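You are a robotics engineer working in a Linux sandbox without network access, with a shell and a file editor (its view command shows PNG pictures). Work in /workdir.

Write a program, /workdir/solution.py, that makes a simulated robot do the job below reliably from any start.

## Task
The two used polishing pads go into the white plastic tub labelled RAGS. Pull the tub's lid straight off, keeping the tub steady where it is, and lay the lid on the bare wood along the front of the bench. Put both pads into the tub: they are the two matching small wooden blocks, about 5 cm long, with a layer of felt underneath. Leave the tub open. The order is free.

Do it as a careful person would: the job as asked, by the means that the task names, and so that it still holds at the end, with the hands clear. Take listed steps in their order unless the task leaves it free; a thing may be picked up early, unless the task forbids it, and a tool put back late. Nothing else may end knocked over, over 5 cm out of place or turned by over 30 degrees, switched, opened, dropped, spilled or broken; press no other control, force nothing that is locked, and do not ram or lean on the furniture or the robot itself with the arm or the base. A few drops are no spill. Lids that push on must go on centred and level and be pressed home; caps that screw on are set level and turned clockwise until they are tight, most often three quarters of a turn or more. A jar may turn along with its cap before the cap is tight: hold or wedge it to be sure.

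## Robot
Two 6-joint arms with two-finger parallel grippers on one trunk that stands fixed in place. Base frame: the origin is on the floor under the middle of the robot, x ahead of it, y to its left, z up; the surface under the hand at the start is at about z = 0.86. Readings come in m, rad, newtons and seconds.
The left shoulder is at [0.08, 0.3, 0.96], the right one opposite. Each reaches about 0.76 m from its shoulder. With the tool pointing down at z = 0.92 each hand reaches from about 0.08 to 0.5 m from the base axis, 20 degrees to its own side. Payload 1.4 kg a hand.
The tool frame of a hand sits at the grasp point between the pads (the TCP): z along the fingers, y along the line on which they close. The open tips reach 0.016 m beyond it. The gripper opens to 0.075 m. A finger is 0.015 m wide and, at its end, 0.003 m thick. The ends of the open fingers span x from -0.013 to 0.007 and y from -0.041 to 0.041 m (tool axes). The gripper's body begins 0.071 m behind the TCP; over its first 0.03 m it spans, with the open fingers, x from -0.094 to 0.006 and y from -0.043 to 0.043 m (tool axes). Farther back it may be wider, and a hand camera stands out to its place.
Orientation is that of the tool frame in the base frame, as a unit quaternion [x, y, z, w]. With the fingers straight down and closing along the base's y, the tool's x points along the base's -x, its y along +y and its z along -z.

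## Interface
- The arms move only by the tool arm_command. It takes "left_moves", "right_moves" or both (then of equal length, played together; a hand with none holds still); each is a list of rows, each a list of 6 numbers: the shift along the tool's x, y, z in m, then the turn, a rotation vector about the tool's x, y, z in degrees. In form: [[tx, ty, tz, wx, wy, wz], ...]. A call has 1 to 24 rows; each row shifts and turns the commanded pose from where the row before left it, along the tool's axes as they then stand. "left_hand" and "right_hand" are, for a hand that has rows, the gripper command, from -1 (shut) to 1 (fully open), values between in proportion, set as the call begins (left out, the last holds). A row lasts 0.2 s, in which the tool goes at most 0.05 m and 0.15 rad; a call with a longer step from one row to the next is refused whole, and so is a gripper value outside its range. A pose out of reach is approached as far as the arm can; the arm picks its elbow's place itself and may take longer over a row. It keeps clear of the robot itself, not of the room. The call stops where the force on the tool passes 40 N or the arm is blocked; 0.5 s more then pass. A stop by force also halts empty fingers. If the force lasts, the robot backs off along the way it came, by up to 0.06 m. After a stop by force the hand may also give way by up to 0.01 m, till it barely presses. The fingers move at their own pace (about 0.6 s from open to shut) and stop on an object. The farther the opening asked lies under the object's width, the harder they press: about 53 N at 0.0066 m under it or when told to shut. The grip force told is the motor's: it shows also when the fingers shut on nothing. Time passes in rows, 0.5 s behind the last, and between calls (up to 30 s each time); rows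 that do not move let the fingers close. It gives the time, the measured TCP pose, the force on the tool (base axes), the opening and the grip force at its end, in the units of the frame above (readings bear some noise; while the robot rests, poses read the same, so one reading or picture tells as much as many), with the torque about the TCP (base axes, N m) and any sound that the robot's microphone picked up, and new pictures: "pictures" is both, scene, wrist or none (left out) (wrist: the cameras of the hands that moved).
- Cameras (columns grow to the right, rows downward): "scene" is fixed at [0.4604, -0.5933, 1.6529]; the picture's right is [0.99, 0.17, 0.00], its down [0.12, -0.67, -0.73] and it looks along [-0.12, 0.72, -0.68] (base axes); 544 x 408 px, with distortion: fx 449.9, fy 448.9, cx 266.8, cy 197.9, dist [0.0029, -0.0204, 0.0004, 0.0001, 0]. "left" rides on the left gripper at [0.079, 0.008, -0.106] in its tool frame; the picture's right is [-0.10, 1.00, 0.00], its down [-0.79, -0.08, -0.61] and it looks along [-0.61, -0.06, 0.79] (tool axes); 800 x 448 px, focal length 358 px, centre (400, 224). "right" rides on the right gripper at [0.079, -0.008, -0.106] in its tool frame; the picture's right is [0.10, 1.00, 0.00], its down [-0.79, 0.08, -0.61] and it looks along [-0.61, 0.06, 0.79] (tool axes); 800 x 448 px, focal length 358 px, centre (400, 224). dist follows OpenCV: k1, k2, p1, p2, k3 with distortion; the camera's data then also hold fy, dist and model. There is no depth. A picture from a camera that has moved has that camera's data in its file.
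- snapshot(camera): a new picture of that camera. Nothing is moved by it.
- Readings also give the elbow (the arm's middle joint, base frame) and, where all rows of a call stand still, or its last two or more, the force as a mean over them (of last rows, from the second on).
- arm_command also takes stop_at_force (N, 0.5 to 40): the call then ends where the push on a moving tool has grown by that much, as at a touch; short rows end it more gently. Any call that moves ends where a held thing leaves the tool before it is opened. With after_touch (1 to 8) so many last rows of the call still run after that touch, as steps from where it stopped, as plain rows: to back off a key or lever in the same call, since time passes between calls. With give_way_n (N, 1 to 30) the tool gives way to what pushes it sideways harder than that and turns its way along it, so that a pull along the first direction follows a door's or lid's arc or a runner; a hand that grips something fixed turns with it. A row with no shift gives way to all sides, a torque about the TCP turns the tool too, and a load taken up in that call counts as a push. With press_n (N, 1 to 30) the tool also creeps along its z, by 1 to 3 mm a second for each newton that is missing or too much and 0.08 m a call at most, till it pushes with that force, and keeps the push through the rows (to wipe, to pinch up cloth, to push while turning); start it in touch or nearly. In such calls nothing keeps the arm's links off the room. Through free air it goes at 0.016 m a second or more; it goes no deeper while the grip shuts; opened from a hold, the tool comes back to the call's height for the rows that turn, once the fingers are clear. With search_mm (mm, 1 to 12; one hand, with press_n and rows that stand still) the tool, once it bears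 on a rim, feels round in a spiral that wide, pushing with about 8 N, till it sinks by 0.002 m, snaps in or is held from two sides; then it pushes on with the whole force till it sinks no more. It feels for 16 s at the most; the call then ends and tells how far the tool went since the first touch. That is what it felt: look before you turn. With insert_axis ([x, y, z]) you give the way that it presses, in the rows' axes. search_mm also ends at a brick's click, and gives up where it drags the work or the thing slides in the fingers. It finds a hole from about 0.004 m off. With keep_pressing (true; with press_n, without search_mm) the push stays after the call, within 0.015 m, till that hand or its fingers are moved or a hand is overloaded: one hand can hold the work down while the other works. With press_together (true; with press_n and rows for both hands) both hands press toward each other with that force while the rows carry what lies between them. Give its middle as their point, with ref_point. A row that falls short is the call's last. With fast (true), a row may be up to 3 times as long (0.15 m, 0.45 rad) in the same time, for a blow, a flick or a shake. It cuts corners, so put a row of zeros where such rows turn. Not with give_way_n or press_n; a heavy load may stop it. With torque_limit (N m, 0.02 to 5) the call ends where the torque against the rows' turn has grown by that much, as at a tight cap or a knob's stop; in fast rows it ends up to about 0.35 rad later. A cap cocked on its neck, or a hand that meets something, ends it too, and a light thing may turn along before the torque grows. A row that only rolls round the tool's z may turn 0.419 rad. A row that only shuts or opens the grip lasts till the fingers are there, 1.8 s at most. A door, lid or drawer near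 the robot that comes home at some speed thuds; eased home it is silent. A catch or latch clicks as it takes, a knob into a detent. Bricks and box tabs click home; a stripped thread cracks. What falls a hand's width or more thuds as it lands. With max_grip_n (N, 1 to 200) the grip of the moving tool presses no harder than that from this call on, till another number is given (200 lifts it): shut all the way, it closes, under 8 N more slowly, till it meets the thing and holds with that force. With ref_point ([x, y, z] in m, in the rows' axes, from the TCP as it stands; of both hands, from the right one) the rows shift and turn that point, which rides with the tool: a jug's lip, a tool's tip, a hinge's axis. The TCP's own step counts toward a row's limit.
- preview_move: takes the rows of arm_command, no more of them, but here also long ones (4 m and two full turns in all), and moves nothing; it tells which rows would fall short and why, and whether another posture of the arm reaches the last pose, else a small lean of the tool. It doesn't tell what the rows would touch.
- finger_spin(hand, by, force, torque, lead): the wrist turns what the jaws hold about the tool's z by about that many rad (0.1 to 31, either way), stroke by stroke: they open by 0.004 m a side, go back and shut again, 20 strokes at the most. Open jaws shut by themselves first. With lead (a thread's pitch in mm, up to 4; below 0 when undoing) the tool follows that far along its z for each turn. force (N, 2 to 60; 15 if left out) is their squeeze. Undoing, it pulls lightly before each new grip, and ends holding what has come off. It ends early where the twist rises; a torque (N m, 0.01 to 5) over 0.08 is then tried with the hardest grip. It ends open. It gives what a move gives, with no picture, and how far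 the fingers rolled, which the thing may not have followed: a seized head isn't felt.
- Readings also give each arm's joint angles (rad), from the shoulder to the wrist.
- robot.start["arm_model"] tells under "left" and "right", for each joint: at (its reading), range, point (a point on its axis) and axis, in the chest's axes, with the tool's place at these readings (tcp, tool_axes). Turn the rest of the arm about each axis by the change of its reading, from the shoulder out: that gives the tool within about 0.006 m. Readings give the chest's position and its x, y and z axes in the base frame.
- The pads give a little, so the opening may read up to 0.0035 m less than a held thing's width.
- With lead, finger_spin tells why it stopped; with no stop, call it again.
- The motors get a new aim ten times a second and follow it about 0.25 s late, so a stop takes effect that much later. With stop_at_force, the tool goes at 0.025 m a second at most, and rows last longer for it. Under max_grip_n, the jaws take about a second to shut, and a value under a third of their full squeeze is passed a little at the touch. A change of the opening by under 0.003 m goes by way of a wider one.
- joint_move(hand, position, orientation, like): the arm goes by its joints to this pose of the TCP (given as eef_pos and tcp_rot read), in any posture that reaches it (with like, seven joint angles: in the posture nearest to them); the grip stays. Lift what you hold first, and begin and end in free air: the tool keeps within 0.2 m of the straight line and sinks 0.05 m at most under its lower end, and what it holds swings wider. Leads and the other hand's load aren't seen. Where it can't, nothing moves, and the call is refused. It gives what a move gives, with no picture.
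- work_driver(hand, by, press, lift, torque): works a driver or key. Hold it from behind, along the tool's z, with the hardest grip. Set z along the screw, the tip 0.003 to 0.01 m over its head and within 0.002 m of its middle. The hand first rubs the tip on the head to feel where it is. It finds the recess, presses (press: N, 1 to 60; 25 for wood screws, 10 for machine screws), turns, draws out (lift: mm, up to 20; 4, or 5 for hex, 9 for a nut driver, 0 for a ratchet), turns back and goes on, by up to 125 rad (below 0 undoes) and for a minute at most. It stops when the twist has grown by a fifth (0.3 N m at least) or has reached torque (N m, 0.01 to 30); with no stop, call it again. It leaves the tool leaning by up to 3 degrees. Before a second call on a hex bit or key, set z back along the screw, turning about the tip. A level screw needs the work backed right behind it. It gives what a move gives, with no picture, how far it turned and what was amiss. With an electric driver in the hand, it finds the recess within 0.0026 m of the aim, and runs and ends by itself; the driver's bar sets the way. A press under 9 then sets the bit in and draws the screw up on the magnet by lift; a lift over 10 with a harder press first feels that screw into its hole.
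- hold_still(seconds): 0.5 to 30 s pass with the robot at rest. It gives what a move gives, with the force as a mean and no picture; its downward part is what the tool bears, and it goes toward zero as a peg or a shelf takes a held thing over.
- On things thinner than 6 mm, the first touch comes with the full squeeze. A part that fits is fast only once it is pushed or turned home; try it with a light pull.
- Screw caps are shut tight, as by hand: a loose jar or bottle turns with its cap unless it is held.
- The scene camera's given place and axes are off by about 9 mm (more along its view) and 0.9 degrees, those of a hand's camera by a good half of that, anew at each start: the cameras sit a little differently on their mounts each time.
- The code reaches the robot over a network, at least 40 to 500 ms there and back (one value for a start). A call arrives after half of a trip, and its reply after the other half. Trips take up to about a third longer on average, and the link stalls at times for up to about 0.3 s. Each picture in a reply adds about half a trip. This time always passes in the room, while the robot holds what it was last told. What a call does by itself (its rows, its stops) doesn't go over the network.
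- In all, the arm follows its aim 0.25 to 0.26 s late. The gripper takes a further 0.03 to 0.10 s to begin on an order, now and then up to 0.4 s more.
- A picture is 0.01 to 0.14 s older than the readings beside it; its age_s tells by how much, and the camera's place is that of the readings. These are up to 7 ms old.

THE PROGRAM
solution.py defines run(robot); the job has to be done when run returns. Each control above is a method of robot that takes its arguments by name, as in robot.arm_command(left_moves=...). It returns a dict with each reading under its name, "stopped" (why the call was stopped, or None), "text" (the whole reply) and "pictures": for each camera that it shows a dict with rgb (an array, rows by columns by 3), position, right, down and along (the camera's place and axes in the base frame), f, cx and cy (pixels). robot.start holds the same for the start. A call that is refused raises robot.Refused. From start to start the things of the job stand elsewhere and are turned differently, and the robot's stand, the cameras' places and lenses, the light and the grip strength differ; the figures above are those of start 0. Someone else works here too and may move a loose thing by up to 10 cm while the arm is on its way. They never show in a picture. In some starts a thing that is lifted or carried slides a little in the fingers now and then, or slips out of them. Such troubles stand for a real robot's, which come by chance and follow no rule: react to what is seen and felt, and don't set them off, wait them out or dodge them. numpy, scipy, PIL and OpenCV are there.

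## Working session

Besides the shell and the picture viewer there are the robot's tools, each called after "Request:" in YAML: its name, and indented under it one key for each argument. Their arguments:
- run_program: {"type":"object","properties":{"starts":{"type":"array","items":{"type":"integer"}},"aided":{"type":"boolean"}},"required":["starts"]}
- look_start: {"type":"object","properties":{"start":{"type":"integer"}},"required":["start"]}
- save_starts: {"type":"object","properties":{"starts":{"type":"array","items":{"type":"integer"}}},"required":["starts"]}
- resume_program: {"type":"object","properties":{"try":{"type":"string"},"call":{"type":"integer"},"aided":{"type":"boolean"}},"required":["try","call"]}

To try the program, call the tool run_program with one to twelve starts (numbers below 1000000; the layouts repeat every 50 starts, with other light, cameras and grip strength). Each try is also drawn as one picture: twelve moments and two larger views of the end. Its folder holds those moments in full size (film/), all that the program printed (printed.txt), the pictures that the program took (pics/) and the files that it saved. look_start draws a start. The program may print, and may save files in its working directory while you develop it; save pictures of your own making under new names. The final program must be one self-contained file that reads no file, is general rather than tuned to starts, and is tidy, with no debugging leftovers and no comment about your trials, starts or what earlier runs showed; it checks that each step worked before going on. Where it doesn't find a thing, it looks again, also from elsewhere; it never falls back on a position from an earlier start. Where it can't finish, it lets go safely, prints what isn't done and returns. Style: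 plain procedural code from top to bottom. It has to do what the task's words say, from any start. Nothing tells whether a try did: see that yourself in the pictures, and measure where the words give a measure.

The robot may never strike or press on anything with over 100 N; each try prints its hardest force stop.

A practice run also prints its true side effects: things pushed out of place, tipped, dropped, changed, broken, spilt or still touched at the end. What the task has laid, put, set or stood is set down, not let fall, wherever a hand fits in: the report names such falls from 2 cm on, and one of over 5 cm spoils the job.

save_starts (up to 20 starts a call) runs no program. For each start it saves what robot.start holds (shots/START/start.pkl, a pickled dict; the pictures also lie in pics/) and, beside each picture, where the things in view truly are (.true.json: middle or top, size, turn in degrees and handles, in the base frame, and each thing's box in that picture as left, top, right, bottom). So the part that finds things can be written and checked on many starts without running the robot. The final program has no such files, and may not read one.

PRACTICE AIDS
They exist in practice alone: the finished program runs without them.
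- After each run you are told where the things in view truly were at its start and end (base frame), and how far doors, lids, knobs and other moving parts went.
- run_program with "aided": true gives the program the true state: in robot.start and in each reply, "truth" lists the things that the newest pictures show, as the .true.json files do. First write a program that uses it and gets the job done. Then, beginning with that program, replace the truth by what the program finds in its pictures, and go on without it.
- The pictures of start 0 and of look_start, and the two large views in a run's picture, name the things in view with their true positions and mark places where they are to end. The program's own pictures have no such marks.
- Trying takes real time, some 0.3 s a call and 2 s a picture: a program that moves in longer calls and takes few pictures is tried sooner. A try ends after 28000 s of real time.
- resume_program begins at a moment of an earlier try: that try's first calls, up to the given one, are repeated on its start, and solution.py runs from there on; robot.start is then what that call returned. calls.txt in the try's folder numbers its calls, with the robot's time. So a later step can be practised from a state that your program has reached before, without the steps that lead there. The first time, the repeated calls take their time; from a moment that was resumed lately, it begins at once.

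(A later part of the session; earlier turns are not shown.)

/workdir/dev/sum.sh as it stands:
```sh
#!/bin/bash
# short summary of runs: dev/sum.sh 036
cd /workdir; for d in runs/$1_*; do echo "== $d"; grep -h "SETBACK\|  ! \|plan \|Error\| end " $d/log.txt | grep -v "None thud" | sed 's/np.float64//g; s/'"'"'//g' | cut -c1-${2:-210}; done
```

View /workdir/runs/037_start6/film.png

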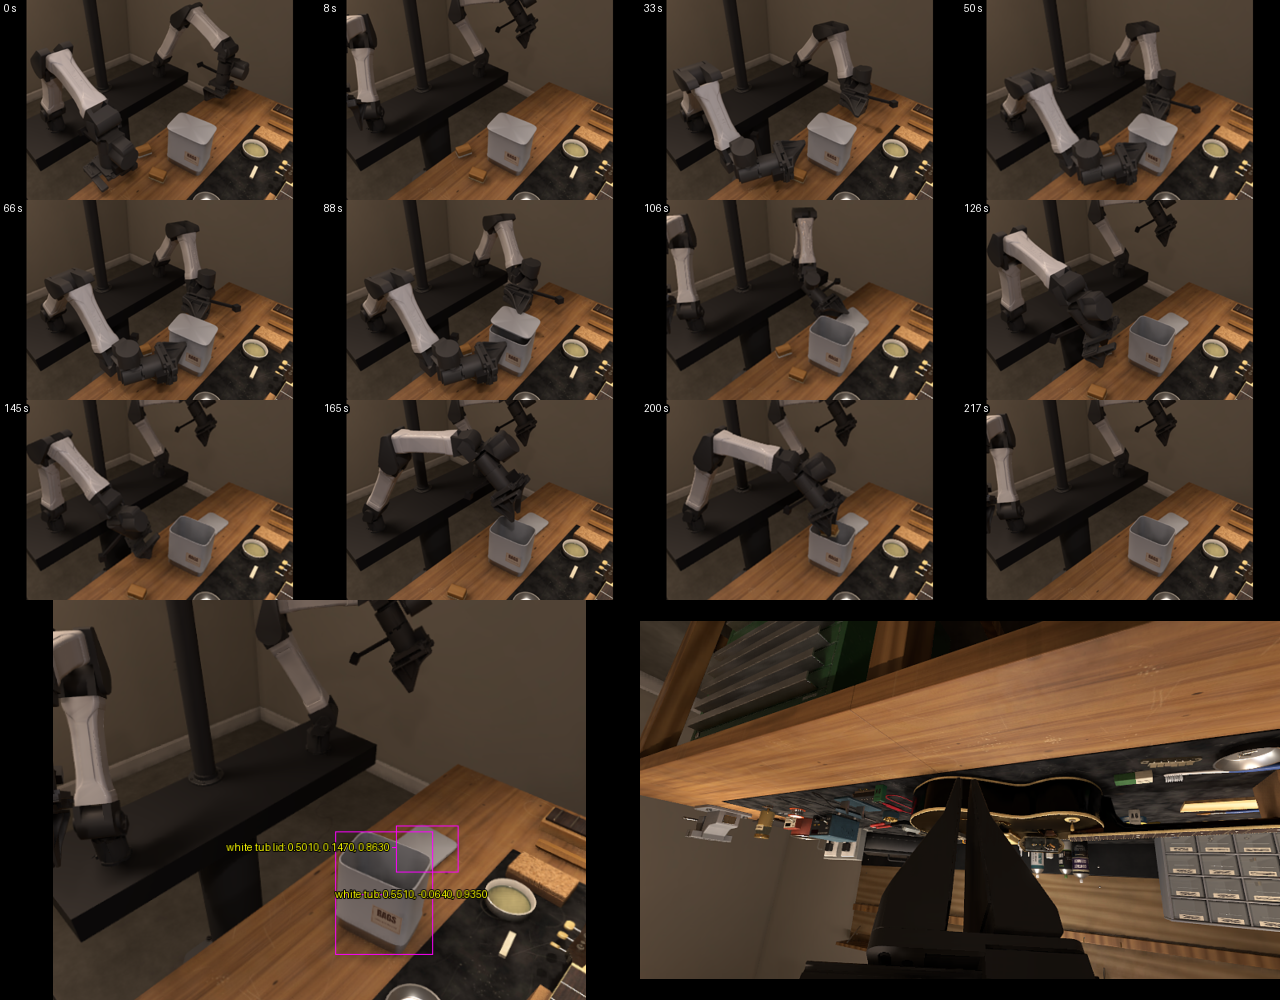

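Request:
run_program:
  starts: [10,11,8,14,15,2]
  aided: true

```text
start 10: the program ran to its end; ended at 205 s after 118 calls; force stops 0; side effects: none; picture: runs/038_start10/film.png
truly, at the start (base frame, m): white tub middle [0.527, 0.224, 0.935], turned 104.0 degrees; felt oil pad middle [0.604, -0.078, 0.874], turned -100.0 degrees; felt wax pad middle [0.524, -0.118, 0.874], turned -126.0 degrees; white tub lid middle [0.527, 0.224, 1.014], turned 104.0 degrees; guitar bridge middle [0.695, -0.115, 0.869], turned -10.0 degrees; pickup selector switch middle [0.75, -0.284, 0.967], turned to -0.0 degrees (shut -22.0, open 22.0); green buffing compound bar middle [0.753, -0.168, 0.871], turned -84.0 degrees; oil dish middle [0.695, 0.28, 0.874], turned -90.0 degrees; sanding block middle [0.715, 0.37, 0.878], turned -2.0 degrees; steel screw dish middle [0.695, -0.015, 0.872], turned -90.0 degrees; bone nut blank middle [0.735, 0.195, 0.866], turned -82.0 degrees
truly, at the end (base frame, m): white tub middle [0.525, 0.226, 0.935], turned 102.0 degrees; bench front strip top [0.505, -0.55, 0.86], turned -90.0 degrees; felt wax pad middle [0.531, 0.257, 0.878], turned -35.0 degrees
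truly, parts that move: pickup selector switch turns from -22 (shut) to 22 (open) degrees: -0 at the start, -0 to -0 on the way, -0 at the end; low E tuning key turns from 0 (shut) to 360 (open) degrees: -0 at the start, -0 to -0 on the way, -0 at the end; A tuning key turns from 0 (shut) to 360 (open) degrees: -0 at the start, -0 to -0 on the way, -0 at the end; D tuning key turns from 0 (shut) to 360 (open) degrees: -0 at the start, -0 to -0 on the way, -0 at the end; high E tuning key turns from 0 (shut) to 360 (open) degrees: 0 at the start, 0 to 0 on the way, 0 at the end; B tuning key turns from 0 (shut) to 360 (open) degrees: 0 at the start, 0 to 0 on the way, 0 at the end
the pad did not get into the tub's mouth

start 11: the program ran to its end; ended at 187 s after 107 calls; force stops 0; side effects: none; picture: runs/038_start11/film.png
truly, at the start (base frame, m): white tub middle [0.479, 0.171, 0.935], turned 177.0 degrees; felt oil pad middle [0.483, -0.108, 0.874], turned -80.0 degrees; felt wax pad middle [0.484, -0.21, 0.874], turned 122.0 degrees; white tub lid middle [0.479, 0.171, 1.014], turned 177.0 degrees; guitar bridge middle [0.645, -0.215, 0.869], turned -10.0 degrees; pickup screw middle [0.638, -0.115, 0.869], turned -77.0 degrees; green buffing compound bar middle [0.703, -0.268, 0.871], turned -84.0 degrees; steel screw dish middle [0.645, -0.115, 0.872], turned -90.0 degrees; pickup screw middle [0.649, -0.118, 0.869], turned -109.0 degrees; practice fingerboard middle [0.695, 0.465, 0.875], turned -90.0 degrees; gold guitar middle [0.8, -0.301, 0.926], turned -90.0 degrees
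truly, at the end (base frame, m): white tub middle [0.48, 0.175, 0.935], turned 180.0 degrees; bench front strip top [0.455, -0.65, 0.86], turned -90.0 degrees; felt oil pad middle [0.473, 0.161, 0.906], turned -99.0 degrees; white tub lid middle [0.453, -0.375, 0.863], turned 89.0 degrees; first new fret middle [0.617, 0.465, 0.894], slid to 0.0 (shut 0.0, open 0.002); second new fret middle [0.651, 0.465, 0.894], slid to 0.0 (shut 0.0, open 0.002)
truly, parts that move: low E tuning key turns from 0 (shut) to 360 (open) degrees: -0 at the start, -0 to -0 on the way, -0 at the end; A tuning key turns from 0 (shut) to 360 (open) degrees: -0 at the start, -0 to -0 on the way, -0 at the end; D tuning key turns from 0 (shut) to 360 (open) degrees: -0 at the start, -0 to -0 on the way, -0 at the end; pickup selector switch turns from -22 (shut) to 22 (open) degrees: -0 at the start, -0 to -0 on the way, -0 at the end; first new fret slides from 0 (shut) to 2 (open) mm: 0 at the start, 0 to 0 on the way, 0 at the end; second new fret slides from 0 (shut) to 2 (open) mm: 0 at the start, 0 to 0 on the way, 0 at the end

start 8: the program ran to its end; ended at 171 s after 102 calls; force stops 0; side effects: none; picture: runs/038_start8/film.png
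truly, at the start (base frame, m): white tub middle [0.539, 0.138, 0.935], turned -141.0 degrees; felt oil pad middle [0.551, -0.169, 0.874], turned -137.0 degrees; felt wax pad middle [0.477, -0.147, 0.874], turned 161.0 degrees; white tub lid middle [0.539, 0.138, 1.014], turned -141.0 degrees; oil dish middle [0.695, 0.23, 0.874], turned -90.0 degrees; sanding block middle [0.715, 0.32, 0.878], turned -2.0 degrees; guitar bridge middle [0.695, -0.165, 0.869], turned -10.0 degrees; bone nut blank middle [0.735, 0.145, 0.866], turned -82.0 degrees; steel screw dish middle [0.695, -0.065, 0.872], turned -90.0 degrees; practice fingerboard middle [0.745, 0.515, 0.875], turned -90.0 degrees; D tuning key middle [0.799, 0.215, 0.905], turned to -0.0 degrees (shut 0.0, open 360.0); fret hammer middle [0.775, 0.425, 0.87], turned 0.0 degrees; A tuning key middle [0.799, 0.18, 0.914], turned to -0.0 degrees (shut 0.0, open 360.0); low E tuning key middle [0.799, 0.145, 0.922], turned to -0.0 degrees (shut 0.0, open 360.0); old toothbrush middle [0.765, -0.07, 0.871], turned -88.0 degrees
truly, at the end (base frame, m): white tub middle [0.545, 0.138, 0.935], turned -139.0 degrees; bench front strip top [0.505, -0.6, 0.86], turned -90.0 degrees; white tub lid middle [0.501, -0.324, 0.863], turned 169.0 degrees
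truly, parts that move: D tuning key turns from 0 (shut) to 360 (open) degrees: -0 at the start, -0 to -0 on the way, -0 at the end; A tuning key turns from 0 (shut) to 360 (open) degrees: -0 at the start, -0 to -0 on the way, -0 at the end; low E tuning key turns from 0 (shut) to 360 (open) degrees: -0 at the start, -0 to -0 on the way, -0 at the end; first new fret slides from 0 (shut) to 2 (open) mm: 0 at the start, 0 to 0 on the way, 0 at the end; second new fret slides from 0 (shut) to 2 (open) mm: 0 at the start, 0 to 0 on the way, 0 at the end; G tuning key turns from 0 (shut) to 360 (open) degrees: 0 at the start, 0 to 0 on the way, 0 at the end; B tuning key turns from 0 (shut) to 360 (open) degrees: 0 at the start, 0 to 0 on the way, 0 at the end; high E tuning key turns from 0 (shut) to 360 (open) degrees: 0 at the start, 0 to 0 on the way, 0 at the end

start 14: the program ran to its end; ended at 406 s after 184 calls; force stops 0; side effects: rag tub tipped; rag tub was pushed out of place; picture: runs/038_start14/film.png
truly, at the start (base frame, m): white tub middle [0.609, 0.063, 0.935], turned -11.0 degrees; bench front strip top [0.605, -0.55, 0.86], turned -90.0 degrees; felt oil pad middle [0.685, -0.065, 0.874], turned -164.0 degrees; felt wax pad middle [0.549, -0.109, 0.874], turned -127.0 degrees; white tub lid middle [0.609, 0.063, 1.014], turned -11.0 degrees; oil dish middle [0.795, 0.28, 0.874], turned -90.0 degrees; sanding block middle [0.815, 0.37, 0.878], turned -2.0 degrees; guitar bridge middle [0.795, -0.115, 0.869], turned -10.0 degrees; bone nut blank middle [0.835, 0.195, 0.866], turned -82.0 degrees
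truly, at the end (base frame, m): white tub middle [0.66, 0.088, 0.908], turned 14.0 degrees; felt oil pad middle [0.688, -0.067, 0.874], turned -160.0 degrees; felt wax pad middle [0.549, -0.109, 0.874], turned -127.0 degrees
truly, parts that move: pickup selector switch turns from -22 (shut) to 22 (open) degrees: -0 at the start, -0 to -0 on the way, -0 at the end; low E tuning key turns from 0 (shut) to 360 (open) degrees: -0 at the start, -0 to -0 on the way, -0 at the end; A tuning key turns from 0 (shut) to 360 (open) degrees: -0 at the start, -0 to -0 on the way, -0 at the end; D tuning key turns from 0 (shut) to 360 (open) degrees: -0 at the start, -0 to -0 on the way, -0 at the end
stopped in row 11 (right hand): the held thing left the tool; the commanded pose is now the measured one
the lid has slipped out of the right hand
the tub is not to be seen
the tub is not to be seen
the tub is not to be seen
the tub is not to be seen
the tub is not to be seen
the tub is not to be seen
the tub is not to be seen
the tub is not to be seen
the tub is not to be seen
the tub is not to be seen

start 15: the program ran to its end; ended at 201 s after 103 calls; force stops 0; side effects: none; picture: runs/038_start15/film.png
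truly, at the start (base frame, m): white tub middle [0.452, -0.003, 0.935], turned -33.0 degrees; felt oil pad middle [0.422, -0.263, 0.874], turned 90.0 degrees; felt wax pad middle [0.414, -0.135, 0.874], turned 145.0 degrees; sanding block middle [0.665, 0.27, 0.878], turned -2.0 degrees; oil dish middle [0.645, 0.18, 0.874], turned -90.0 degrees; white tub lid middle [0.452, -0.003, 1.014], turned -33.0 degrees; practice fingerboard middle [0.695, 0.465, 0.875], turned -90.0 degrees; bone nut blank middle [0.685, 0.095, 0.866], turned -82.0 degrees; guitar bridge middle [0.645, -0.215, 0.869], turned -10.0 degrees; fret hammer middle [0.725, 0.375, 0.87], turned 0.0 degrees; D tuning key middle [0.749, 0.165, 0.905], turned to -0.0 degrees (shut 0.0, open 360.0); steel screw dish middle [0.645, -0.115, 0.872], turned -90.0 degrees; A tuning key middle [0.749, 0.13, 0.914], turned to -0.0 degrees (shut 0.0, open 360.0); green buffing compound bar middle [0.703, -0.268, 0.871], turned -84.0 degrees; low E tuning key middle [0.749, 0.095, 0.922], turned to -0.0 degrees (shut 0.0, open 360.0)
truly, at the end (base frame, m): white tub middle [0.455, 0.0, 0.935], turned -33.0 degrees; bench front strip top [0.455, -0.65, 0.86], turned -90.0 degrees; felt wax pad middle [0.433, 0.027, 0.89], turned -84.0 degrees; white tub lid middle [0.459, 0.325, 0.863], turned -56.0 degrees; first new fret middle [0.617, 0.465, 0.894], slid to 0.0 (shut 0.0, open 0.002); second new fret middle [0.651, 0.465, 0.894], slid to 0.0 (shut 0.0, open 0.002)
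truly, parts that move: D tuning key turns from 0 (shut) to 360 (open) degrees: -0 at the start, -0 to -0 on the way, -0 at the end; A tuning key turns from 0 (shut) to 360 (open) degrees: -0 at the start, -0 to -0 on the way, -0 at the end; low E tuning key turns from 0 (shut) to 360 (open) degrees: -0 at the start, -0 to -0 on the way, -0 at the end; first new fret slides from 0 (shut) to 2 (open) mm: 0 at the start, 0 to 0 on the way, 0 at the end; second new fret slides from 0 (shut) to 2 (open) mm: 0 at the start, 0 to 0 on the way, 0 at the end; pickup selector switch turns from -22 (shut) to 22 (open) degrees: -0 at the start, -0 to -0 on the way, -0 at the end; high E tuning key turns from 0 (shut) to 360 (open) degrees: 0 at the start, 0 to 0 on the way, 0 at the end; G tuning key turns from 0 (shut) to 360 (open) degrees: 0 at the start, 0 to 0 on the way, 0 at the end

start 2: the program ran to its end; ended at 230 s after 118 calls; force stops 0; side effects: none; picture: runs/038_start2/film.png
truly, at the start (base frame, m): white tub middle [0.565, 0.066, 0.935], turned 94.0 degrees; bench front strip top [0.505, -0.7, 0.86], turned -90.0 degrees; felt oil pad middle [0.597, -0.25, 0.874], turned -179.0 degrees; felt wax pad middle [0.414, -0.122, 0.874], turned -165.0 degrees; first new fret middle [0.667, 0.415, 0.894], slid to 0.0 (shut 0.0, open 0.002); guitar bridge middle [0.695, -0.265, 0.869], turned -10.0 degrees; white tub lid middle [0.565, 0.066, 1.014], turned 94.0 degrees; second new fret middle [0.701, 0.415, 0.894], slid to 0.0 (shut 0.0, open 0.002); sanding block middle [0.715, 0.22, 0.878], turned -2.0 degrees; steel screw dish middle [0.695, -0.165, 0.872], turned -90.0 degrees; oil dish middle [0.695, 0.13, 0.874], turned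 -90.0 degrees; third new fret middle [0.733, 0.415, 0.894], slid to 0.0 (shut 0.0, open 0.002); green buffing compound bar middle [0.753, -0.318, 0.871], turned -84.0 degrees; practice fingerboard middle [0.745, 0.415, 0.875], turned -90.0 degrees; old toothbrush middle [0.765, -0.17, 0.871], turned -88.0 degrees; fret hammer middle [0.775, 0.325, 0.87], turned 0.0 degrees
truly, at the end (base frame, m): white tub middle [0.572, 0.068, 0.935], turned 95.0 degrees; bench front strip top [0.505, -0.7, 0.86], turned -90.0 degrees; felt wax pad middle [0.555, 0.044, 0.88], turned 101.0 degrees; white tub lid middle [0.508, 0.282, 0.863], turned 49.0 degrees; first new fret middle [0.667, 0.415, 0.894], slid to 0.0 (shut 0.0, open 0.002)
truly, parts that move: first new fret slides from 0 (shut) to 2 (open) mm: 0 at the start, 0 to 0 on the way, 0 at the end; second new fret slides from 0 (shut) to 2 (open) mm: 0 at the start, 0 to 0 on the way, 0 at the end; third new fret slides from 0 (shut) to 2 (open) mm: 0 at the start, 0 to 0 on the way, 0 at the end; low E tuning key turns from 0 (shut) to 360 (open) degrees: -0 at the start, -0 to -0 on the way, -0 at the end; A tuning key turns from 0 (shut) to 360 (open) degrees: -0 at the start, -0 to -0 on the way, -0 at the end; D tuning key turns from 0 (shut) to 360 (open) degrees: -0 at the start, -0 to -0 on the way, -0 at the end; high E tuning key turns from 0 (shut) to 360 (open) degrees: 0 at the start, 0 to 0 on the way, 0 at the end; B tuning key turns from 0 (shut) to 360 (open) degrees: 0 at the start, 0 to 0 on the way, 0 at the end
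the right camera does not show the pad where it was expected
```

```bash
cd /workdir && dev/sum.sh 038 260 | grep -v "start14.*xxx" | awk '!/tub is not to be seen/'; cat runs/038_start14/log.txt | sed 's/np.float64//g; s/array//g' | cut -c1-220 | head -60
```

```text
== runs/038_start10
[7 t=10]   plan 0.24 right {right: (105, skew, -5, pitch, -0.06, roll, -1, shift, 0.0, half, 0.064), left: (-75, skew, 36, pitch, -0.0, roll, -1, shift, -0.0, half, 0.064)}
[25 t=42]    ! None pop
[100 t=173]   SETBACK in stow_pad the pad did not get into the tubs mouth
[118 t=205] end ite tub:[0.525, 0.226, 0.935]y102t0 tub lid:[0.523, 0.05, 0.863]y15t0 oil pad:[0.503, 0.215, 0.88]y-72t90 wax pad:[0.531, 0.257, 0.878]y-35t0
== runs/038_start11
[8 t=12]   plan 0.22 right {right: (87, skew, 0, pitch, -0.06, roll, 1, shift, 0.0, half, 0.047), left: (-93, skew, 35, pitch, 0.2, roll, -1, shift, -0.0, half, 0.047)}
[26 t=42]    ! None pop
[107 t=187] end ite tub:[0.48, 0.175, 0.935]y180t0 tub lid:[0.453, -0.375, 0.863]y89t0 oil pad:[0.473, 0.161, 0.906]y-99t99 wax pad:[0.481, 0.193, 0.878]y167t180
== runs/038_start14
[11 t=19]   plan 0.06 right {right: (78, skew, 0, pitch, -0.06, roll, 1, shift, 0.0, half, 0.047), left: (-102, skew, 30, pitch, 0.1, roll, -1, shift, -0.0, half, 0.047)}
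[29 t=50]    ! None pop
[30 t=52]    ! None snap
[51 t=84]    ! stopped in row 11 (right hand): the held thing left the tool; the commanded pose is now the measured one None
[51 t=84]   SETBACK in lay_lid stopped in row 11 (right hand): the held thing left the tool; the commanded pose is now the measured one
[184 t=406] end ite tub:[0.66, 0.088, 0.908]y14t89 tub lid:[0.642, 0.165, 0.91]y14t89 oil pad:[0.688, -0.067, 0.874]y-160t0 wax pad:[0.549, -0.109, 0.874]y-127t0
== runs/038_start15
[7 t=11]   plan 3.59 right {right: (57, skew, 0, pitch, -0.06, roll, 1, shift, -0.028, half, 0.047), left: (-123, skew, 41, pitch, 0.2, roll, -1, shift, 0.028, half, 0.047)}
[24 t=41]    ! None pop
[103 t=201] end ite tub:[0.455, 0.0, 0.935]y-33t0 tub lid:[0.459, 0.325, 0.863]y-56t0 oil pad:[0.467, -0.019, 0.878]y-50t0 wax pad:[0.433, 0.027, 0.89]y-84t90
== runs/038_start2
[7 t=12]   plan 0.44 right {right: (94, skew, -10, pitch, -0.06, roll, -1, shift, 0.0, half, 0.064), left: (-86, skew, 24, pitch, -0.0, roll, 1, shift, -0.0, half, 0.064)}
[26 t=49]    ! None pop
[90 t=173]   SETBACK in pick_pad the right camera does not show the pad where it was expected
[118 t=230] end ite tub:[0.572, 0.068, 0.935]y95t0 tub lid:[0.508, 0.282, 0.863]y49t0 oil pad:[0.56, 0.086, 0.88]y-163t90 wax pad:[0.555, 0.044, 0.88]y101t90
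== runs/038_start8
[7 t=11]   plan 1.65 right {right: (38, skew, 0, pitch, -0.06, roll, -1, shift, 0.0, half, 0.064), left: (-142, skew, 65, pitch, 0.3, roll, -1, shift, -0.0, half, 0.064)}
[23 t=39]    ! None pop
[102 t=172] end ite tub:[0.545, 0.138, 0.935]y-139t0 tub lid:[0.501, -0.324, 0.863]y169t0 oil pad:[0.57, 0.17, 0.89]y37t90 wax pad:[0.534, 0.118, 0.878]y136t0
[1 t=0]   v01 search shut_tub_edges [0.69, 0.35, 0.27] [0.594 0.041 2.932]
[2 t=2] look_for_tub
[6 t=8]   v02 search shut_tub_edges [0.69, 0.36, 0.29] [0.594 0.041 2.932]
[6 t=8] look_over_bench
[8 t=12]   v03 sight right shut_tub_edges score 0.57 at [0.595 0.085 2.98 ] vs truth [-14.  22.] 2deg dz 1.5 tilt 6.2 (0.5s)
[8 t=12]   v03 pads 1: 0.41[ -9. -25.   7.] 0.31[ -6. -22.   7.] 0.21[-2. 30. 56.] 0.18FALSE[0.55 0.18 1.41]
[11 t=19]   v04 sight left shut_tub_edges score 0.53 at [0.611 0.05  2.922] vs truth [  2. -13.] -2deg dz 2.0 tilt 3.2 (0.8s)
[11 t=19]   v04 pads 2: 0.38[-23. -18.   4.] 0.37[-18. -22.   4.] 0.27FALSE[0.74 0.35 1.4 ] 0.19FALSE[0.69 0.28 1.21]
[11 t=19]   plan 0.06 right {'right': (78, 'skew', 0, 'pitch', -0.06, 'roll', 1, 'shift', 0.0, 'half', 0.047), 'left': (-102, 'skew', 30, 'pitch', 0.1, 'roll', -1, 'shift', -0.0, 'half', 0.047)}
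[11 t=19] brace_tub
[14 t=30]   v05 sight left shut_tub_edges score 0.55 at [0.604 0.059 2.956] vs truth [-5. -4.] 0deg dz -1.9 tilt 4.3 (0.8s)
[15 t=30]   v06 sight right shut_tub_edges score 0.57 at [0.585 0.071 2.966] vs truth [-24.   8.] 1deg dz -11.2 tilt 8.7 (0.7s)
[17 t=36]   settle 2 {'right': ([ 1., -0., -0.]), 'left': ([-0.,  0., -0.])}
[18 t=36]   v07 sight left shut_tub_edges score 0.55 at [0.604 0.056 2.959] vs truth [-5. -7.] 1deg dz -3.7 tilt 4.7 (0.3s)
[19 t=36]   v08 sight right shut_tub_edges score 0.58 at [0.587 0.071 2.967] vs truth [-22.   8.] 1deg dz -12.2 tilt 8.6 (0.3s)
[20 t=36]   after brace_tub ite tub:[0.609, 0.063, 0.935]y-11t0 tub lid:[0.609, 0.063, 1.014]y-11t0 oil pad:[0.685, -0.065, 0.874]y-164t0 wax pad:[0.549, -0.109, 0.874]y-127t0 w [0.0036, 0.005]
[20 t=36] loosen_lid
[23 t=42]   settle 3 {'right': ([ 0.,  1., -1.]), 'left': ([-0.,  1.,  1.])}
[25 t=45]   settle 2 {'right': ([-1., -2., -1.]), 'left': ([2., 3., 1.])}
[26 t=46]   press {'left': ([ 0.1, -0.6,  0.8]), 'right': ([1.6, 1.1, 0.6])} {'left': ([6., 3., 0.]), 'right': ([-3., -4.,  0.])}
[27 t=48]   press {'left': ([-0.6, -2.1, -0.2]), 'right': ([1.7, 2.2, 0.3])} {'left': ([4., 5., 1.]), 'right': ([-5., -8.,  0.])}
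[28 t=50]   grip right 0.011 -> 0.0108 0.2 true tcp [0.585 0.003 1.   ]
[29 t=50]    ! None pop
[29 t=50]   grip right 0.015 -> 0.0148 0.1 true tcp [0.586 0.003 1.001]
[30 t=52]    ! None snap
[30 t=52]   press {'left': ([-0. ,  0.3,  0.4]), 'right': ([2.8, 0.2, 1.6])} {'left': ([-2.,  1., -2.]), 'right': ([ 4., -1., -0.])}
[31 t=54]   press {'left': ([1.6, 1.4, 3.9]), 'right': ([ 2.8, -0.7,  1.2])} {'left': ([-1.,  1., -0.]), 'right': ([ 2., -0.,  0.])}
[32 t=54]   after loosen_lid ite tub:[0.613, 0.064, 0.935]y-11t0 tub lid:[0.613, 0.064, 1.014]y-11t1 oil pad:[0.685, -0.065, 0.874]y-164t0 wax pad:[0.549, -0.109, 0.874]y-127t0 w [0.0036, 0.0148]
[32 t=54] lift_lid
[36 t=59]   settle 2 {'right': ([ 0., -1.,  0.])}
[38 t=62]   settle 2 {'right': ([-1., -1.,  2.])}
[39 t=64]   grip right 0 -> 0.0058 50.5 true tcp [0.584 0.004 1.018]
[42 t=68]   settle 1 {'right': ([-0., -0., -0.])}
[43 t=69]   grip right 0.026 -> 0.0256 0.2 true tcp [ 0.578 -0.018  1.02 ]
[45 t=72]   settle 2 {'right': ([0., 0., 2.])}
[46 t=73]   grip right 0 -> 0.0058 51.4 true tcp [ 0.583 -0.001  1.018]
[48 t=75]   after lift_lid ite tub:[0.606, 0.059, 0.941]y-10t4 tub lid:[0.611, 0.062, 1.02]y-10t4 oil pad:[0.685, -0.065, 0.874]y-164t0 wax pad:[0.549, -0.109, 0.874]y-127t0 w [0.0036, 0.0058]
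[48 t=75] lay_lid
[50 t=81]   lay at [ 0.591 -0.28   0.   ] strip 0.591
[51 t=84]    ! stopped in row 11 (right hand): the held thing left the tool; the commanded pose is now the measured one None
[51 t=84]   SETBACK in lay_lid stopped in row 11 (right hand): the held thing left the tool; the commanded pose is now the measured one
[52 t=84]   after lay_lid ite tub:[0.66, 0.088, 0.908]y14t89 tub lid:[0.642, 0.165, 0.91]y14t89 oil pad:[0.688, -0.067, 0.874]y-160t0 wax pad:[0.549, -0.109, 0.874]y-127t0 w [0.0036, 0.0]
[53 t=86]   grip right 0 -> 0.0 39.5 true tcp [ 0.633 -0.169  1.07 ]
[53 t=86] look_for_tub
[55 t=90]   v09 search shut_tub_edges [0.29, 0.27, 0.27] [0.633 0.151 0.206]
[55 t=90]   v09 search open_tub_edges [0.31, 0.3, 0.27] [0.759 0.197 1.532]
[57 t=94]   v10 sight right shut_tub_edges score 0.27 at [0.612 0.106 2.909] vs truth [-48.  18.] -27deg dz -13.2 tilt 4.2 (0.7s)
[57 t=94]   v10 search shut_tub_edges [0.31, 0.31, 0.3] [0.715 0.135 1.545]
[57 t=94]   v10 search open_tub_edges [0.34, 0.33, 0.33] [0.682 0.195 1.884]
[60 t=103]   v11 sight left shut_tub_edges score 0.22 at [0.643 0.121 2.962] vs truth [-17.  33.] -24deg dz 0.4 tilt 2.1 (0.8s)
[60 t=103]   v11 search shut_tub_edges [0.35, 0.34, 0.32] [ 0.796 -0.523  0.432]
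[60 t=103]   v11 search open_tub_edges [0.35, 0.32, 0.31] [ 0.801 -0.554  1.676]
[63 t=110]   v12 sight right shut_tub_edges score 0.26 at [ 0.696 -0.01   2.85 ] vs truth [ 36. -98.] -31deg dz 1.2 tilt 2.6 (0.5s)
[63 t=110]   v12 search shut_tub_edges [0.29, 0.28, 0.26] [ 0.795 -0.054  1.398]
[63 t=110]   v12 search open_tub_edges [0.37, 0.31, 0.29] [ 0.779 -0.068  1.676]
[66 t=117]   v13 sight left shut_tub_edges score 0.26 at [0.617 0.16  3.052] vs truth [-43.  72.] -19deg dz -10.7 tilt 1.8 (0.7s)
[66 t=117]   v13 search shut_tub_edges [0.32, 0.31, 0.3] [0.735 0.09  1.463]
[66 t=117]   v13 search open_tub_edges [0.3, 0.29, 0.28] [0.762 0.077 1.744]
[67 t=121]   SETBACK in look_for_tub the tub is not to be seen
[67 t=121] look_for_tub
```

View /workdir/runs/038_start14/film.png

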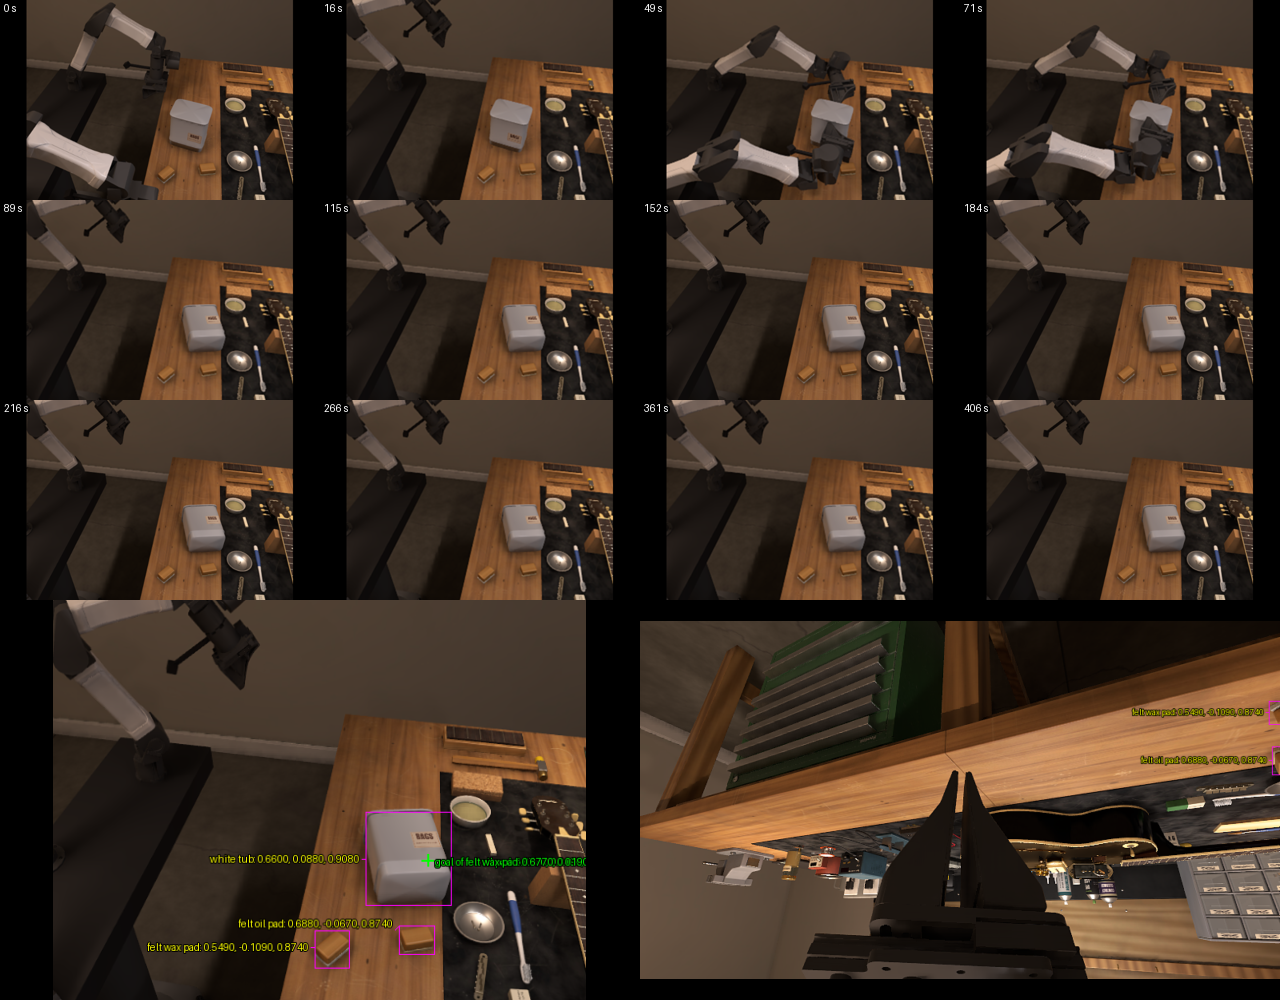

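```bash
cd /workdir && grep -l "snap" runs/*/log.txt runs/*/printed.txt 2>/dev/null; for f in $(grep -l "snap" runs/*/printed.txt runs/*/log.txt 2>/dev/null| head -12); do echo == $f; grep -n -B2 -A1 "snap" $f | cut -c1-200 | head -12; done; sed -n 25,33p runs/038_start14/calls.txt | cut -c1-300; ls runs/038_start14/film | head -20
```

```text
runs/038_start14/log.txt
== runs/038_start14/log.txt
23-[29 t=50]    ! None pop
24-[29 t=50]   grip right 0.015 -> 0.0148 0.1 true tcp [0.586 0.003 1.001]
25:[30 t=52]    ! None snap
26-[30 t=52]   press {'left': array([-0. ,  0.3,  0.4]), 'right': array([2.8, 0.2, 1.6])} {'left': array([-2.,  1., -2.]), 'right': array([ 4., -1., -0.])}
25 44.6 s arm_command
26 46.4 s arm_command
27 48.2 s arm_command
28 49.5 s arm_command
29 50.5 s arm_command
30 52.3 s arm_command
31 54.1 s arm_command
32 54.2 s snapshot
33 55.5 s arm_command
00_0s.png
01_16s.png
02_49s.png
03_71s.png
04_89s.png
05_115s.png
06_152s.png
07_184s.png
08_216s.png
09_266s.png
10_361s.png
11_406s.png
```

```bash
cd /workdir && for s in 10 11 8 15 2; do echo == $s; sed 's/np.float64//g; s/array//g' runs/038_start$s/log.txt | awk '/ loosen_lid$/,/after lift_lid/' | grep -v settle | cut -c1-175; done; sed 's/np.float64//g; s/array//g' runs/038_start10/log.txt | awk '/ stow_pad$/,/after stow_pad/' | cut -c1-175
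```

```text
== 10
[17 t=28] loosen_lid
[23 t=39]   press {'left': ([ 0.4, -1.7,  0.5]), 'right': ([-2.7,  1.3,  0.6])} {'left': ([ 2.,  4., -2.]), 'right': ([ 4., -1., -2.])}
[24 t=40]   press {'left': ([ 0.6, -2.1,  0.1]), 'right': ([-5.4,  2.1,  0.7])} {'left': ([-1.,  6., -0.]), 'right': ([ 4., -4., -0.])}
[25 t=42]    ! None pop
[25 t=42]   grip right 0.011 -> 0.0113 0.0 true tcp [0.554 0.149 1.003]
[26 t=43]   press {'left': ([1.2, 0. , 0.4]), 'right': ([-3.7,  1.2,  0.9])} {'left': ([-1.,  2., -2.]), 'right': ([ 0., -2., -1.])}
[27 t=45]   press {'left': ([1.4, 0.9, 2.4]), 'right': ([-0.9,  0. ,  4.1])} {'left': ([-1.,  0., -1.]), 'right': ([ 1.,  0., -0.])}
[28 t=45]   after loosen_lid ite tub:[0.527, 0.228, 0.935]y102t0 tub lid:[0.527, 0.228, 1.017]y102t3 oil pad:[0.604, -0.078, 0.874]y-100t0 wax pad:[0.524, -0.118, 0.874]y-126t
[28 t=45] lift_lid
[35 t=54]   grip right 0 -> 0.0057 53.6 true tcp [0.561 0.147 1.014]
[40 t=61]   grip right 0.026 -> 0.0256 0.0 true tcp [0.566 0.127 1.018]
[43 t=65]   grip right 0 -> 0.0062 53.2 true tcp [0.562 0.142 1.014]
[45 t=66]   after lift_lid ite tub:[0.528, 0.228, 0.935]y103t0 tub lid:[0.53, 0.209, 1.04]y104t0 oil pad:[0.604, -0.078, 0.874]y-100t0 wax pad:[0.524, -0.118, 0.874]y-126t0 w 
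== 11
[17 t=28] loosen_lid
[23 t=38]   press {'left': ([-0.5, -0. , -0.8]), 'right': ([-0.2,  0.5,  0.3])} {'left': ([2., 3., 1.]), 'right': ([-5., -6.,  0.])}
[24 t=40]   press {'left': ([-2.7, -0.9, -3.6]), 'right': ([-0.7,  1.3,  0.5])} {'left': ([2., 7., 0.]), 'right': ([-2., -7., -1.])}
[25 t=41]   grip right 0.011 -> 0.0113 0.0 true tcp [0.473 0.103 1.001]
[26 t=42]    ! None pop
[26 t=42]   grip right 0.015 -> 0.0154 0.1 true tcp [0.473 0.103 1.001]
[27 t=44]   press {'left': ([-1.8,  0.5, -3.2]), 'right': ([-0.4,  0.2,  2. ])} {'left': ([ 0.,  1., -0.]), 'right': ([-0., -1., -1.])}
[28 t=46]   press {'left': ([-1.1,  2.8, -3.1]), 'right': ([-0. , -0.4,  1.8])} {'left': ([-1., -1., -2.]), 'right': ([ 1., -1., -1.])}
[29 t=46]   after loosen_lid ite tub:[0.48, 0.173, 0.935]y179t0 tub lid:[0.48, 0.173, 1.015]y179t0 oil pad:[0.483, -0.108, 0.874]y-80t0 wax pad:[0.484, -0.21, 0.874]y122t0 w [
[29 t=46] lift_lid
[35 t=54]   grip right 0 -> 0.0058 55.8 true tcp [0.474 0.106 1.016]
[40 t=60]   grip right 0.026 -> 0.0258 0.0 true tcp [0.473 0.084 1.019]
[43 t=64]   grip right 0 -> 0.0061 55.8 true tcp [0.475 0.099 1.014]
[45 t=66]   after lift_lid ite tub:[0.482, 0.175, 0.935]y180t0 tub lid:[0.479, 0.156, 1.025]y179t3 oil pad:[0.483, -0.108, 0.874]y-80t0 wax pad:[0.484, -0.21, 0.874]y122t0 w [
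== 8
[16 t=27] loosen_lid
[21 t=36]   press {'left': ([-0.4, -0.5,  0.3]), 'right': ([ 0.3, -0.2,  1.1])} {'left': ([ 1.,  2., -1.]), 'right': ([-3., -3., -1.])}
[22 t=38]   press {'left': ([-1.4, -1. , -3.7]), 'right': ([ 0.6, -0.5,  1.1])} {'left': ([ 8.,  4., -2.]), 'right': ([-5., -5., -3.])}
[23 t=39]    ! None pop
[23 t=39]   grip right 0.011 -> 0.0105 0.0 true tcp [0.479 0.087 1.004]
[24 t=40]   press {'left': ([ 0.8, -0.4, -0.4]), 'right': ([ 1. , -1.2,  4. ])} {'left': ([ 4.,  2., -2.]), 'right': ([-2., -0., -1.])}
[25 t=42]   press {'left': ([3. , 0.4, 3. ]), 'right': ([ 0.6, -0.9,  3.5])} {'left': ([6., 2., 1.]), 'right': ([-2., -1., -1.])}
[26 t=42]   after loosen_lid ite tub:[0.543, 0.139, 0.935]y-141t0 tub lid:[0.543, 0.139, 1.015]y-141t0 oil pad:[0.551, -0.169, 0.874]y-137t0 wax pad:[0.477, -0.147, 0.874]y161
[26 t=42] lift_lid
[33 t=50]   grip right 0 -> 0.0059 56.9 true tcp [0.48  0.089 1.014]
[38 t=57]   grip right 0.026 -> 0.0257 0.0 true tcp [0.462 0.076 1.015]
[41 t=61]   grip right 0 -> 0.0062 57.0 true tcp [0.475 0.085 1.014]
[43 t=62]   after lift_lid ite tub:[0.546, 0.139, 0.935]y-141t0 tub lid:[0.53, 0.126, 1.028]y-141t2 oil pad:[0.551, -0.169, 0.874]y-137t0 wax pad:[0.477, -0.147, 0.874]y161t0 
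== 15
[17 t=29] loosen_lid
[22 t=38]   press {'left': ([-1. , -0.2,  0.1]), 'right': ([0.6, 0.1, 0.2])} {'left': ([ 3.,  2., -1.]), 'right': ([-1., -3., -3.])}
[23 t=40]   press {'left': ([-2.2, -1.1,  0.2]), 'right': ([0.9, 0.2, 0.7])} {'left': ([ 6.,  5., -0.]), 'right': ([-2., -5., -2.])}
[24 t=41]    ! None pop
[24 t=41]   grip right 0.011 -> 0.0112 0.0 true tcp [ 0.454 -0.075  1.002]
[25 t=43]   press {'left': ([-0.1,  0.3,  0.4]), 'right': ([ 0.7, -0.3,  3.5])} {'left': ([-5.,  2., -2.]), 'right': ([ 0., -0.,  0.])}
[26 t=45]   press {'left': ([1.8, 0.8, 2.9]), 'right': ([ 0.6, -0.6,  4.5])} {'left': ([ 3.,  0., -1.]), 'right': ([-1.,  0.,  0.])}
[27 t=45]   after loosen_lid ite tub:[0.453, -0.002, 0.935]y-32t0 tub lid:[0.453, -0.002, 1.016]y-33t1 oil pad:[0.422, -0.263, 0.874]y90t0 wax pad:[0.414, -0.135, 0.874]y145t0
[27 t=45] lift_lid
[34 t=54]   grip right 0 -> 0.0059 50.8 true tcp [ 0.455 -0.072  1.014]
[38 t=60]   grip right 0.026 -> 0.0257 0.2 true tcp [ 0.442 -0.09   1.015]
[40 t=63]   grip right 0 -> 0.0062 50.5 true tcp [ 0.453 -0.076  1.013]
[42 t=64]   after lift_lid ite tub:[0.455, 0.0, 0.935]y-33t0 tub lid:[0.444, -0.015, 1.04]y-35t0 oil pad:[0.422, -0.263, 0.874]y90t0 wax pad:[0.414, -0.135, 0.874]y145t0 w [0.
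== 2
[18 t=33] loosen_lid
[24 t=45]   press {'left': ([ 0.3, -0.5,  0.2]), 'right': ([-0.8,  1. ,  0.9])} {'left': ([ 1.,  3., -1.]), 'right': ([-2., -5., -1.])}
[25 t=47]   press {'left': ([-0.1, -2.2, -0.2]), 'right': ([-0.9,  1.9,  1.1])} {'left': ([0., 7., 1.]), 'right': ([-1., -7., -2.])}
[26 t=49]    ! None pop
[26 t=49]   grip right 0.011 -> 0.0106 0.0 true tcp [ 0.573 -0.017  1.002]
[27 t=51]   press {'left': ([1. , 0.5, 0.2]), 'right': ([0.8, 0.3, 1.5])} {'left': ([ 1.,  2., -1.]), 'right': ([-0., -2., -1.])}
[28 t=53]   press {'left': ([1.5, 2. , 4.5]), 'right': ([ 2.2, -0.7,  1.5])} {'left': ([ 1.,  1., -0.]), 'right': ([ 1., -0., -2.])}
[29 t=53]   after loosen_lid ite tub:[0.569, 0.067, 0.935]y94t0 tub lid:[0.569, 0.068, 1.016]y94t1 oil pad:[0.597, -0.25, 0.874]y-179t0 wax pad:[0.414, -0.122, 0.874]y-165t0 w
[29 t=53] lift_lid
[36 t=63]   grip right 0 -> 0.0055 57.8 true tcp [ 0.574 -0.015  1.012]
[41 t=71]   grip right 0.026 -> 0.0257 0.1 true tcp [ 0.574 -0.037  1.011]
[44 t=76]   grip right 0 -> 0.006 58.0 true tcp [ 0.576 -0.023  1.012]
[46 t=78]   after lift_lid ite tub:[0.571, 0.068, 0.935]y95t0 tub lid:[0.57, 0.05, 1.03]y95t1 oil pad:[0.597, -0.25, 0.874]y-179t0 wax pad:[0.414, -0.122, 0.874]y-165t0 w [0.0
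[69 t=118] stow_pad
[69 t=118]   release left cost -0.19 depth 0.030 pitch 0.91
[71 t=122]   v12 sight left open_tub_edges score 0.59 at [0.526 0.222 1.775] vs truth [-2. -6.] -1deg dz -6.0 tilt 3.9 (0.6s)
[71 t=122]   release left cost -0.29 depth 0.030 pitch 1.05
[73 t=127]   settle 1 {'left': ([ 1., -1.,  2.])}
[74 t=130]   settle 1 {'left': ([4., 1., 0.])}
[75 t=131]   grip left 0.064 -> 0.064 0.0 true tcp [0.529 0.224 0.991]
[77 t=133]   after stow_pad ite tub:[0.527, 0.228, 0.935]y103t0 tub lid:[0.523, 0.05, 0.863]y15t0 oil pad:[0.604, -0.078, 0.874]y-100t0 wax pad:[0.528, 0.254, 0.878]y-34t0 w [
[94 t=161] stow_pad
[94 t=161]   release right cost 0.99 depth -0.008 pitch 0.21
[96 t=164]   v18 sight right open_tub_edges score 0.60 at [0.534 0.223 1.818] vs truth [ 7. -5.] 1deg dz -0.5 tilt 3.2 (0.5s)
[96 t=164]   release right cost 1.34 depth -0.008 pitch 0.21
[99 t=171]   settle 2 {'right': ([ -3.,  -1., -20.])}
[100 t=173]   settle 1 {'right': ([ -1.,  -2., -19.])}
[100 t=173]   SETBACK in stow_pad the pad did not get into the tub's mouth
[101 t=173]   after stow_pad ite tub:[0.526, 0.227, 0.935]y102t0 tub lid:[0.523, 0.05, 0.863]y15t0 oil pad:[0.516, 0.225, 1.006]y-133t26 wax pad:[0.527, 0.254, 0.878]y-34t0 w 
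[104 t=176] stow_pad
[104 t=176]   release right cost 0.88 depth -0.008 pitch 0.21
[106 t=180]   v20 sight right open_tub_edges score 0.62 at [0.531 0.217 1.799] vs truth [  6. -10.] 1deg dz 6.6 tilt 3.0 (0.6s)
[106 t=180]   release right cost 0.86 depth -0.008 pitch 0.21
[108 t=185]   settle 1 {'right': ([-1.,  1.,  0.])}
[109 t=187]   settle 1 {'right': ([ 2., -0.,  3.])}
[110 t=189]    ! None thud
[110 t=189]   grip right 0.044 -> 0.044 0.0 true tcp [0.527 0.212 1.027]
[112 t=190]   after stow_pad ite tub:[0.525, 0.226, 0.935]y102t0 tub lid:[0.523, 0.05, 0.863]y15t0 oil pad:[0.503, 0.215, 0.88]y-72t90 wax pad:[0.531, 0.257, 0.878]y-35t0 w [0
```

```bash
cd /workdir && awk '$1>=95 && $1<=110 && $3=="right"' runs/038_start10/moves.txt | python3 -c "
import sys,numpy as np
np.set_printoptions(precision=3,suppress=True,linewidth=200)
for l in sys.stdin:
    w=l.split(); v=np.array(w[5:],float).reshape(4,6)
    print(w[:5],'aim',v[2],'at',v[3],'lag',v[2]-v[3])
"; awk '$1>=113 && $1<=118 && $3=="right"' runs/037_start6/moves.txt | python3 -c "
import sys,numpy as np
np.set_printoptions(precision=3,suppress=True,linewidth=200)
for l in sys.stdin:
    w=l.split(); v=np.array(w[5:],float).reshape(4,6)
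    print(w[:5],'aim',v[2],'at',v[3],'lag',v[2]-v[3])
"
```

```text
['95', 'stow_pad', 'right', '12', '2'] aim [0.809 0.669 0.645 1.143 0.388 0.435] at [0.812 0.624 0.763 1.083 0.384 0.426] lag [-0.003  0.045 -0.118  0.06   0.005  0.009]
['97', 'stow_pad', 'right', '13', '1'] aim [ 0.846  0.923  0.662  0.249  0.029 -0.008] at [ 0.848  0.853  0.767  0.209  0.037 -0.009] lag [-0.002  0.07  -0.106  0.04  -0.008  0.001]
['98', 'stow_pad', 'right', '3', '1'] aim [ 0.841  0.973  0.612  0.29   0.02  -0.007] at [ 0.845  0.91   0.722  0.236  0.023 -0.013] lag [-0.003  0.063 -0.11   0.054 -0.003  0.006]
['99', 'stow_pad', 'right', '1', '1'] aim [0.849 0.987 0.601 0.303 0.038 0.001] at [ 0.849  0.917  0.717  0.239  0.031 -0.01 ] lag [-0.     0.069 -0.116  0.064  0.007  0.011]
['100', 'stow_pad', 'right', '6', '1'] aim [0.838 0.933 0.872 0.074 0.024 0.003] at [ 0.846  0.9    0.929  0.049  0.031 -0.008] lag [-0.008  0.033 -0.057  0.025 -0.007  0.011]
['102', 'stow_pad', 'right', '1', '3'] aim [0.838 0.933 0.872 0.074 0.024 0.003] at [ 0.846  0.9    0.929  0.048  0.031 -0.008] lag [-0.008  0.033 -0.057  0.026 -0.007  0.011]
['103', 'look_for_tub', 'right', '6', '0'] aim [ 0.846  0.945  0.624  0.307  0.031 -0.008] at [ 0.844  0.944  0.623  0.304  0.03  -0.008] lag [ 0.002  0.001  0.001  0.003  0.001 -0.   ]
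['105', 'stow_pad', 'right', '9', '2'] aim [0.809 0.653 0.673 1.132 0.388 0.435] at [0.798 0.657 0.701 1.1   0.365 0.419] lag [ 0.01  -0.004 -0.028  0.032  0.023  0.016]
['107', 'stow_pad', 'right', '13', '1'] aim [0.915 0.894 0.75  0.193 0.312 0.053] at [0.914 0.893 0.738 0.208 0.32  0.063] lag [ 0.     0.001  0.012 -0.015 -0.008 -0.011]
['108', 'stow_pad', 'right', '1', '1'] aim [0.915 0.894 0.762 0.178 0.304 0.042] at [0.915 0.887 0.763 0.181 0.305 0.052] lag [ 0.     0.007 -0.001 -0.003 -0.001 -0.01 ]
['109', 'stow_pad', 'right', '6', '1'] aim [ 0.915  0.88   0.972 -0.013  0.323  0.043] at [ 0.912  0.875  0.962 -0.003  0.312  0.05 ] lag [ 0.002  0.005  0.011 -0.01   0.011 -0.007]
['110', 'stow_pad', 'right', '1', '3'] aim [ 0.915  0.88   0.972 -0.013  0.323  0.043] at [ 0.911  0.876  0.961 -0.007  0.31   0.05 ] lag [ 0.004  0.005  0.011 -0.006  0.013 -0.007]
['114', 'stow_pad', 'right', '13', '1'] aim [0.477 0.583 0.846 0.931 0.125 0.132] at [0.478 0.564 0.851 0.947 0.143 0.145] lag [-0.     0.019 -0.005 -0.015 -0.018 -0.013]
['115', 'stow_pad', 'right', '2', '1'] aim [0.477 0.621 0.831 0.916 0.108 0.12 ] at [0.476 0.602 0.828 0.938 0.122 0.133] lag [ 0.     0.019  0.002 -0.022 -0.015 -0.014]
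['116', 'stow_pad', 'right', '2', '1'] aim [0.478 0.581 0.859 0.909 0.123 0.118] at [0.476 0.595 0.848 0.931 0.123 0.13 ] lag [ 0.001 -0.013  0.011 -0.022 -0.001 -0.011]
['117', 'stow_pad', 'right', '8', '1'] aim [0.478 0.49  1.266 0.58  0.125 0.126] at [0.48  0.488 1.27  0.599 0.132 0.132] lag [-0.002  0.002 -0.004 -0.019 -0.007 -0.006]
['118', 'stow_pad', 'right', '1', '3'] aim [0.478 0.49  1.266 0.58  0.125 0.126] at [0.478 0.489 1.271 0.601 0.129 0.131] lag [ 0.001  0.001 -0.005 -0.021 -0.004 -0.005]
```

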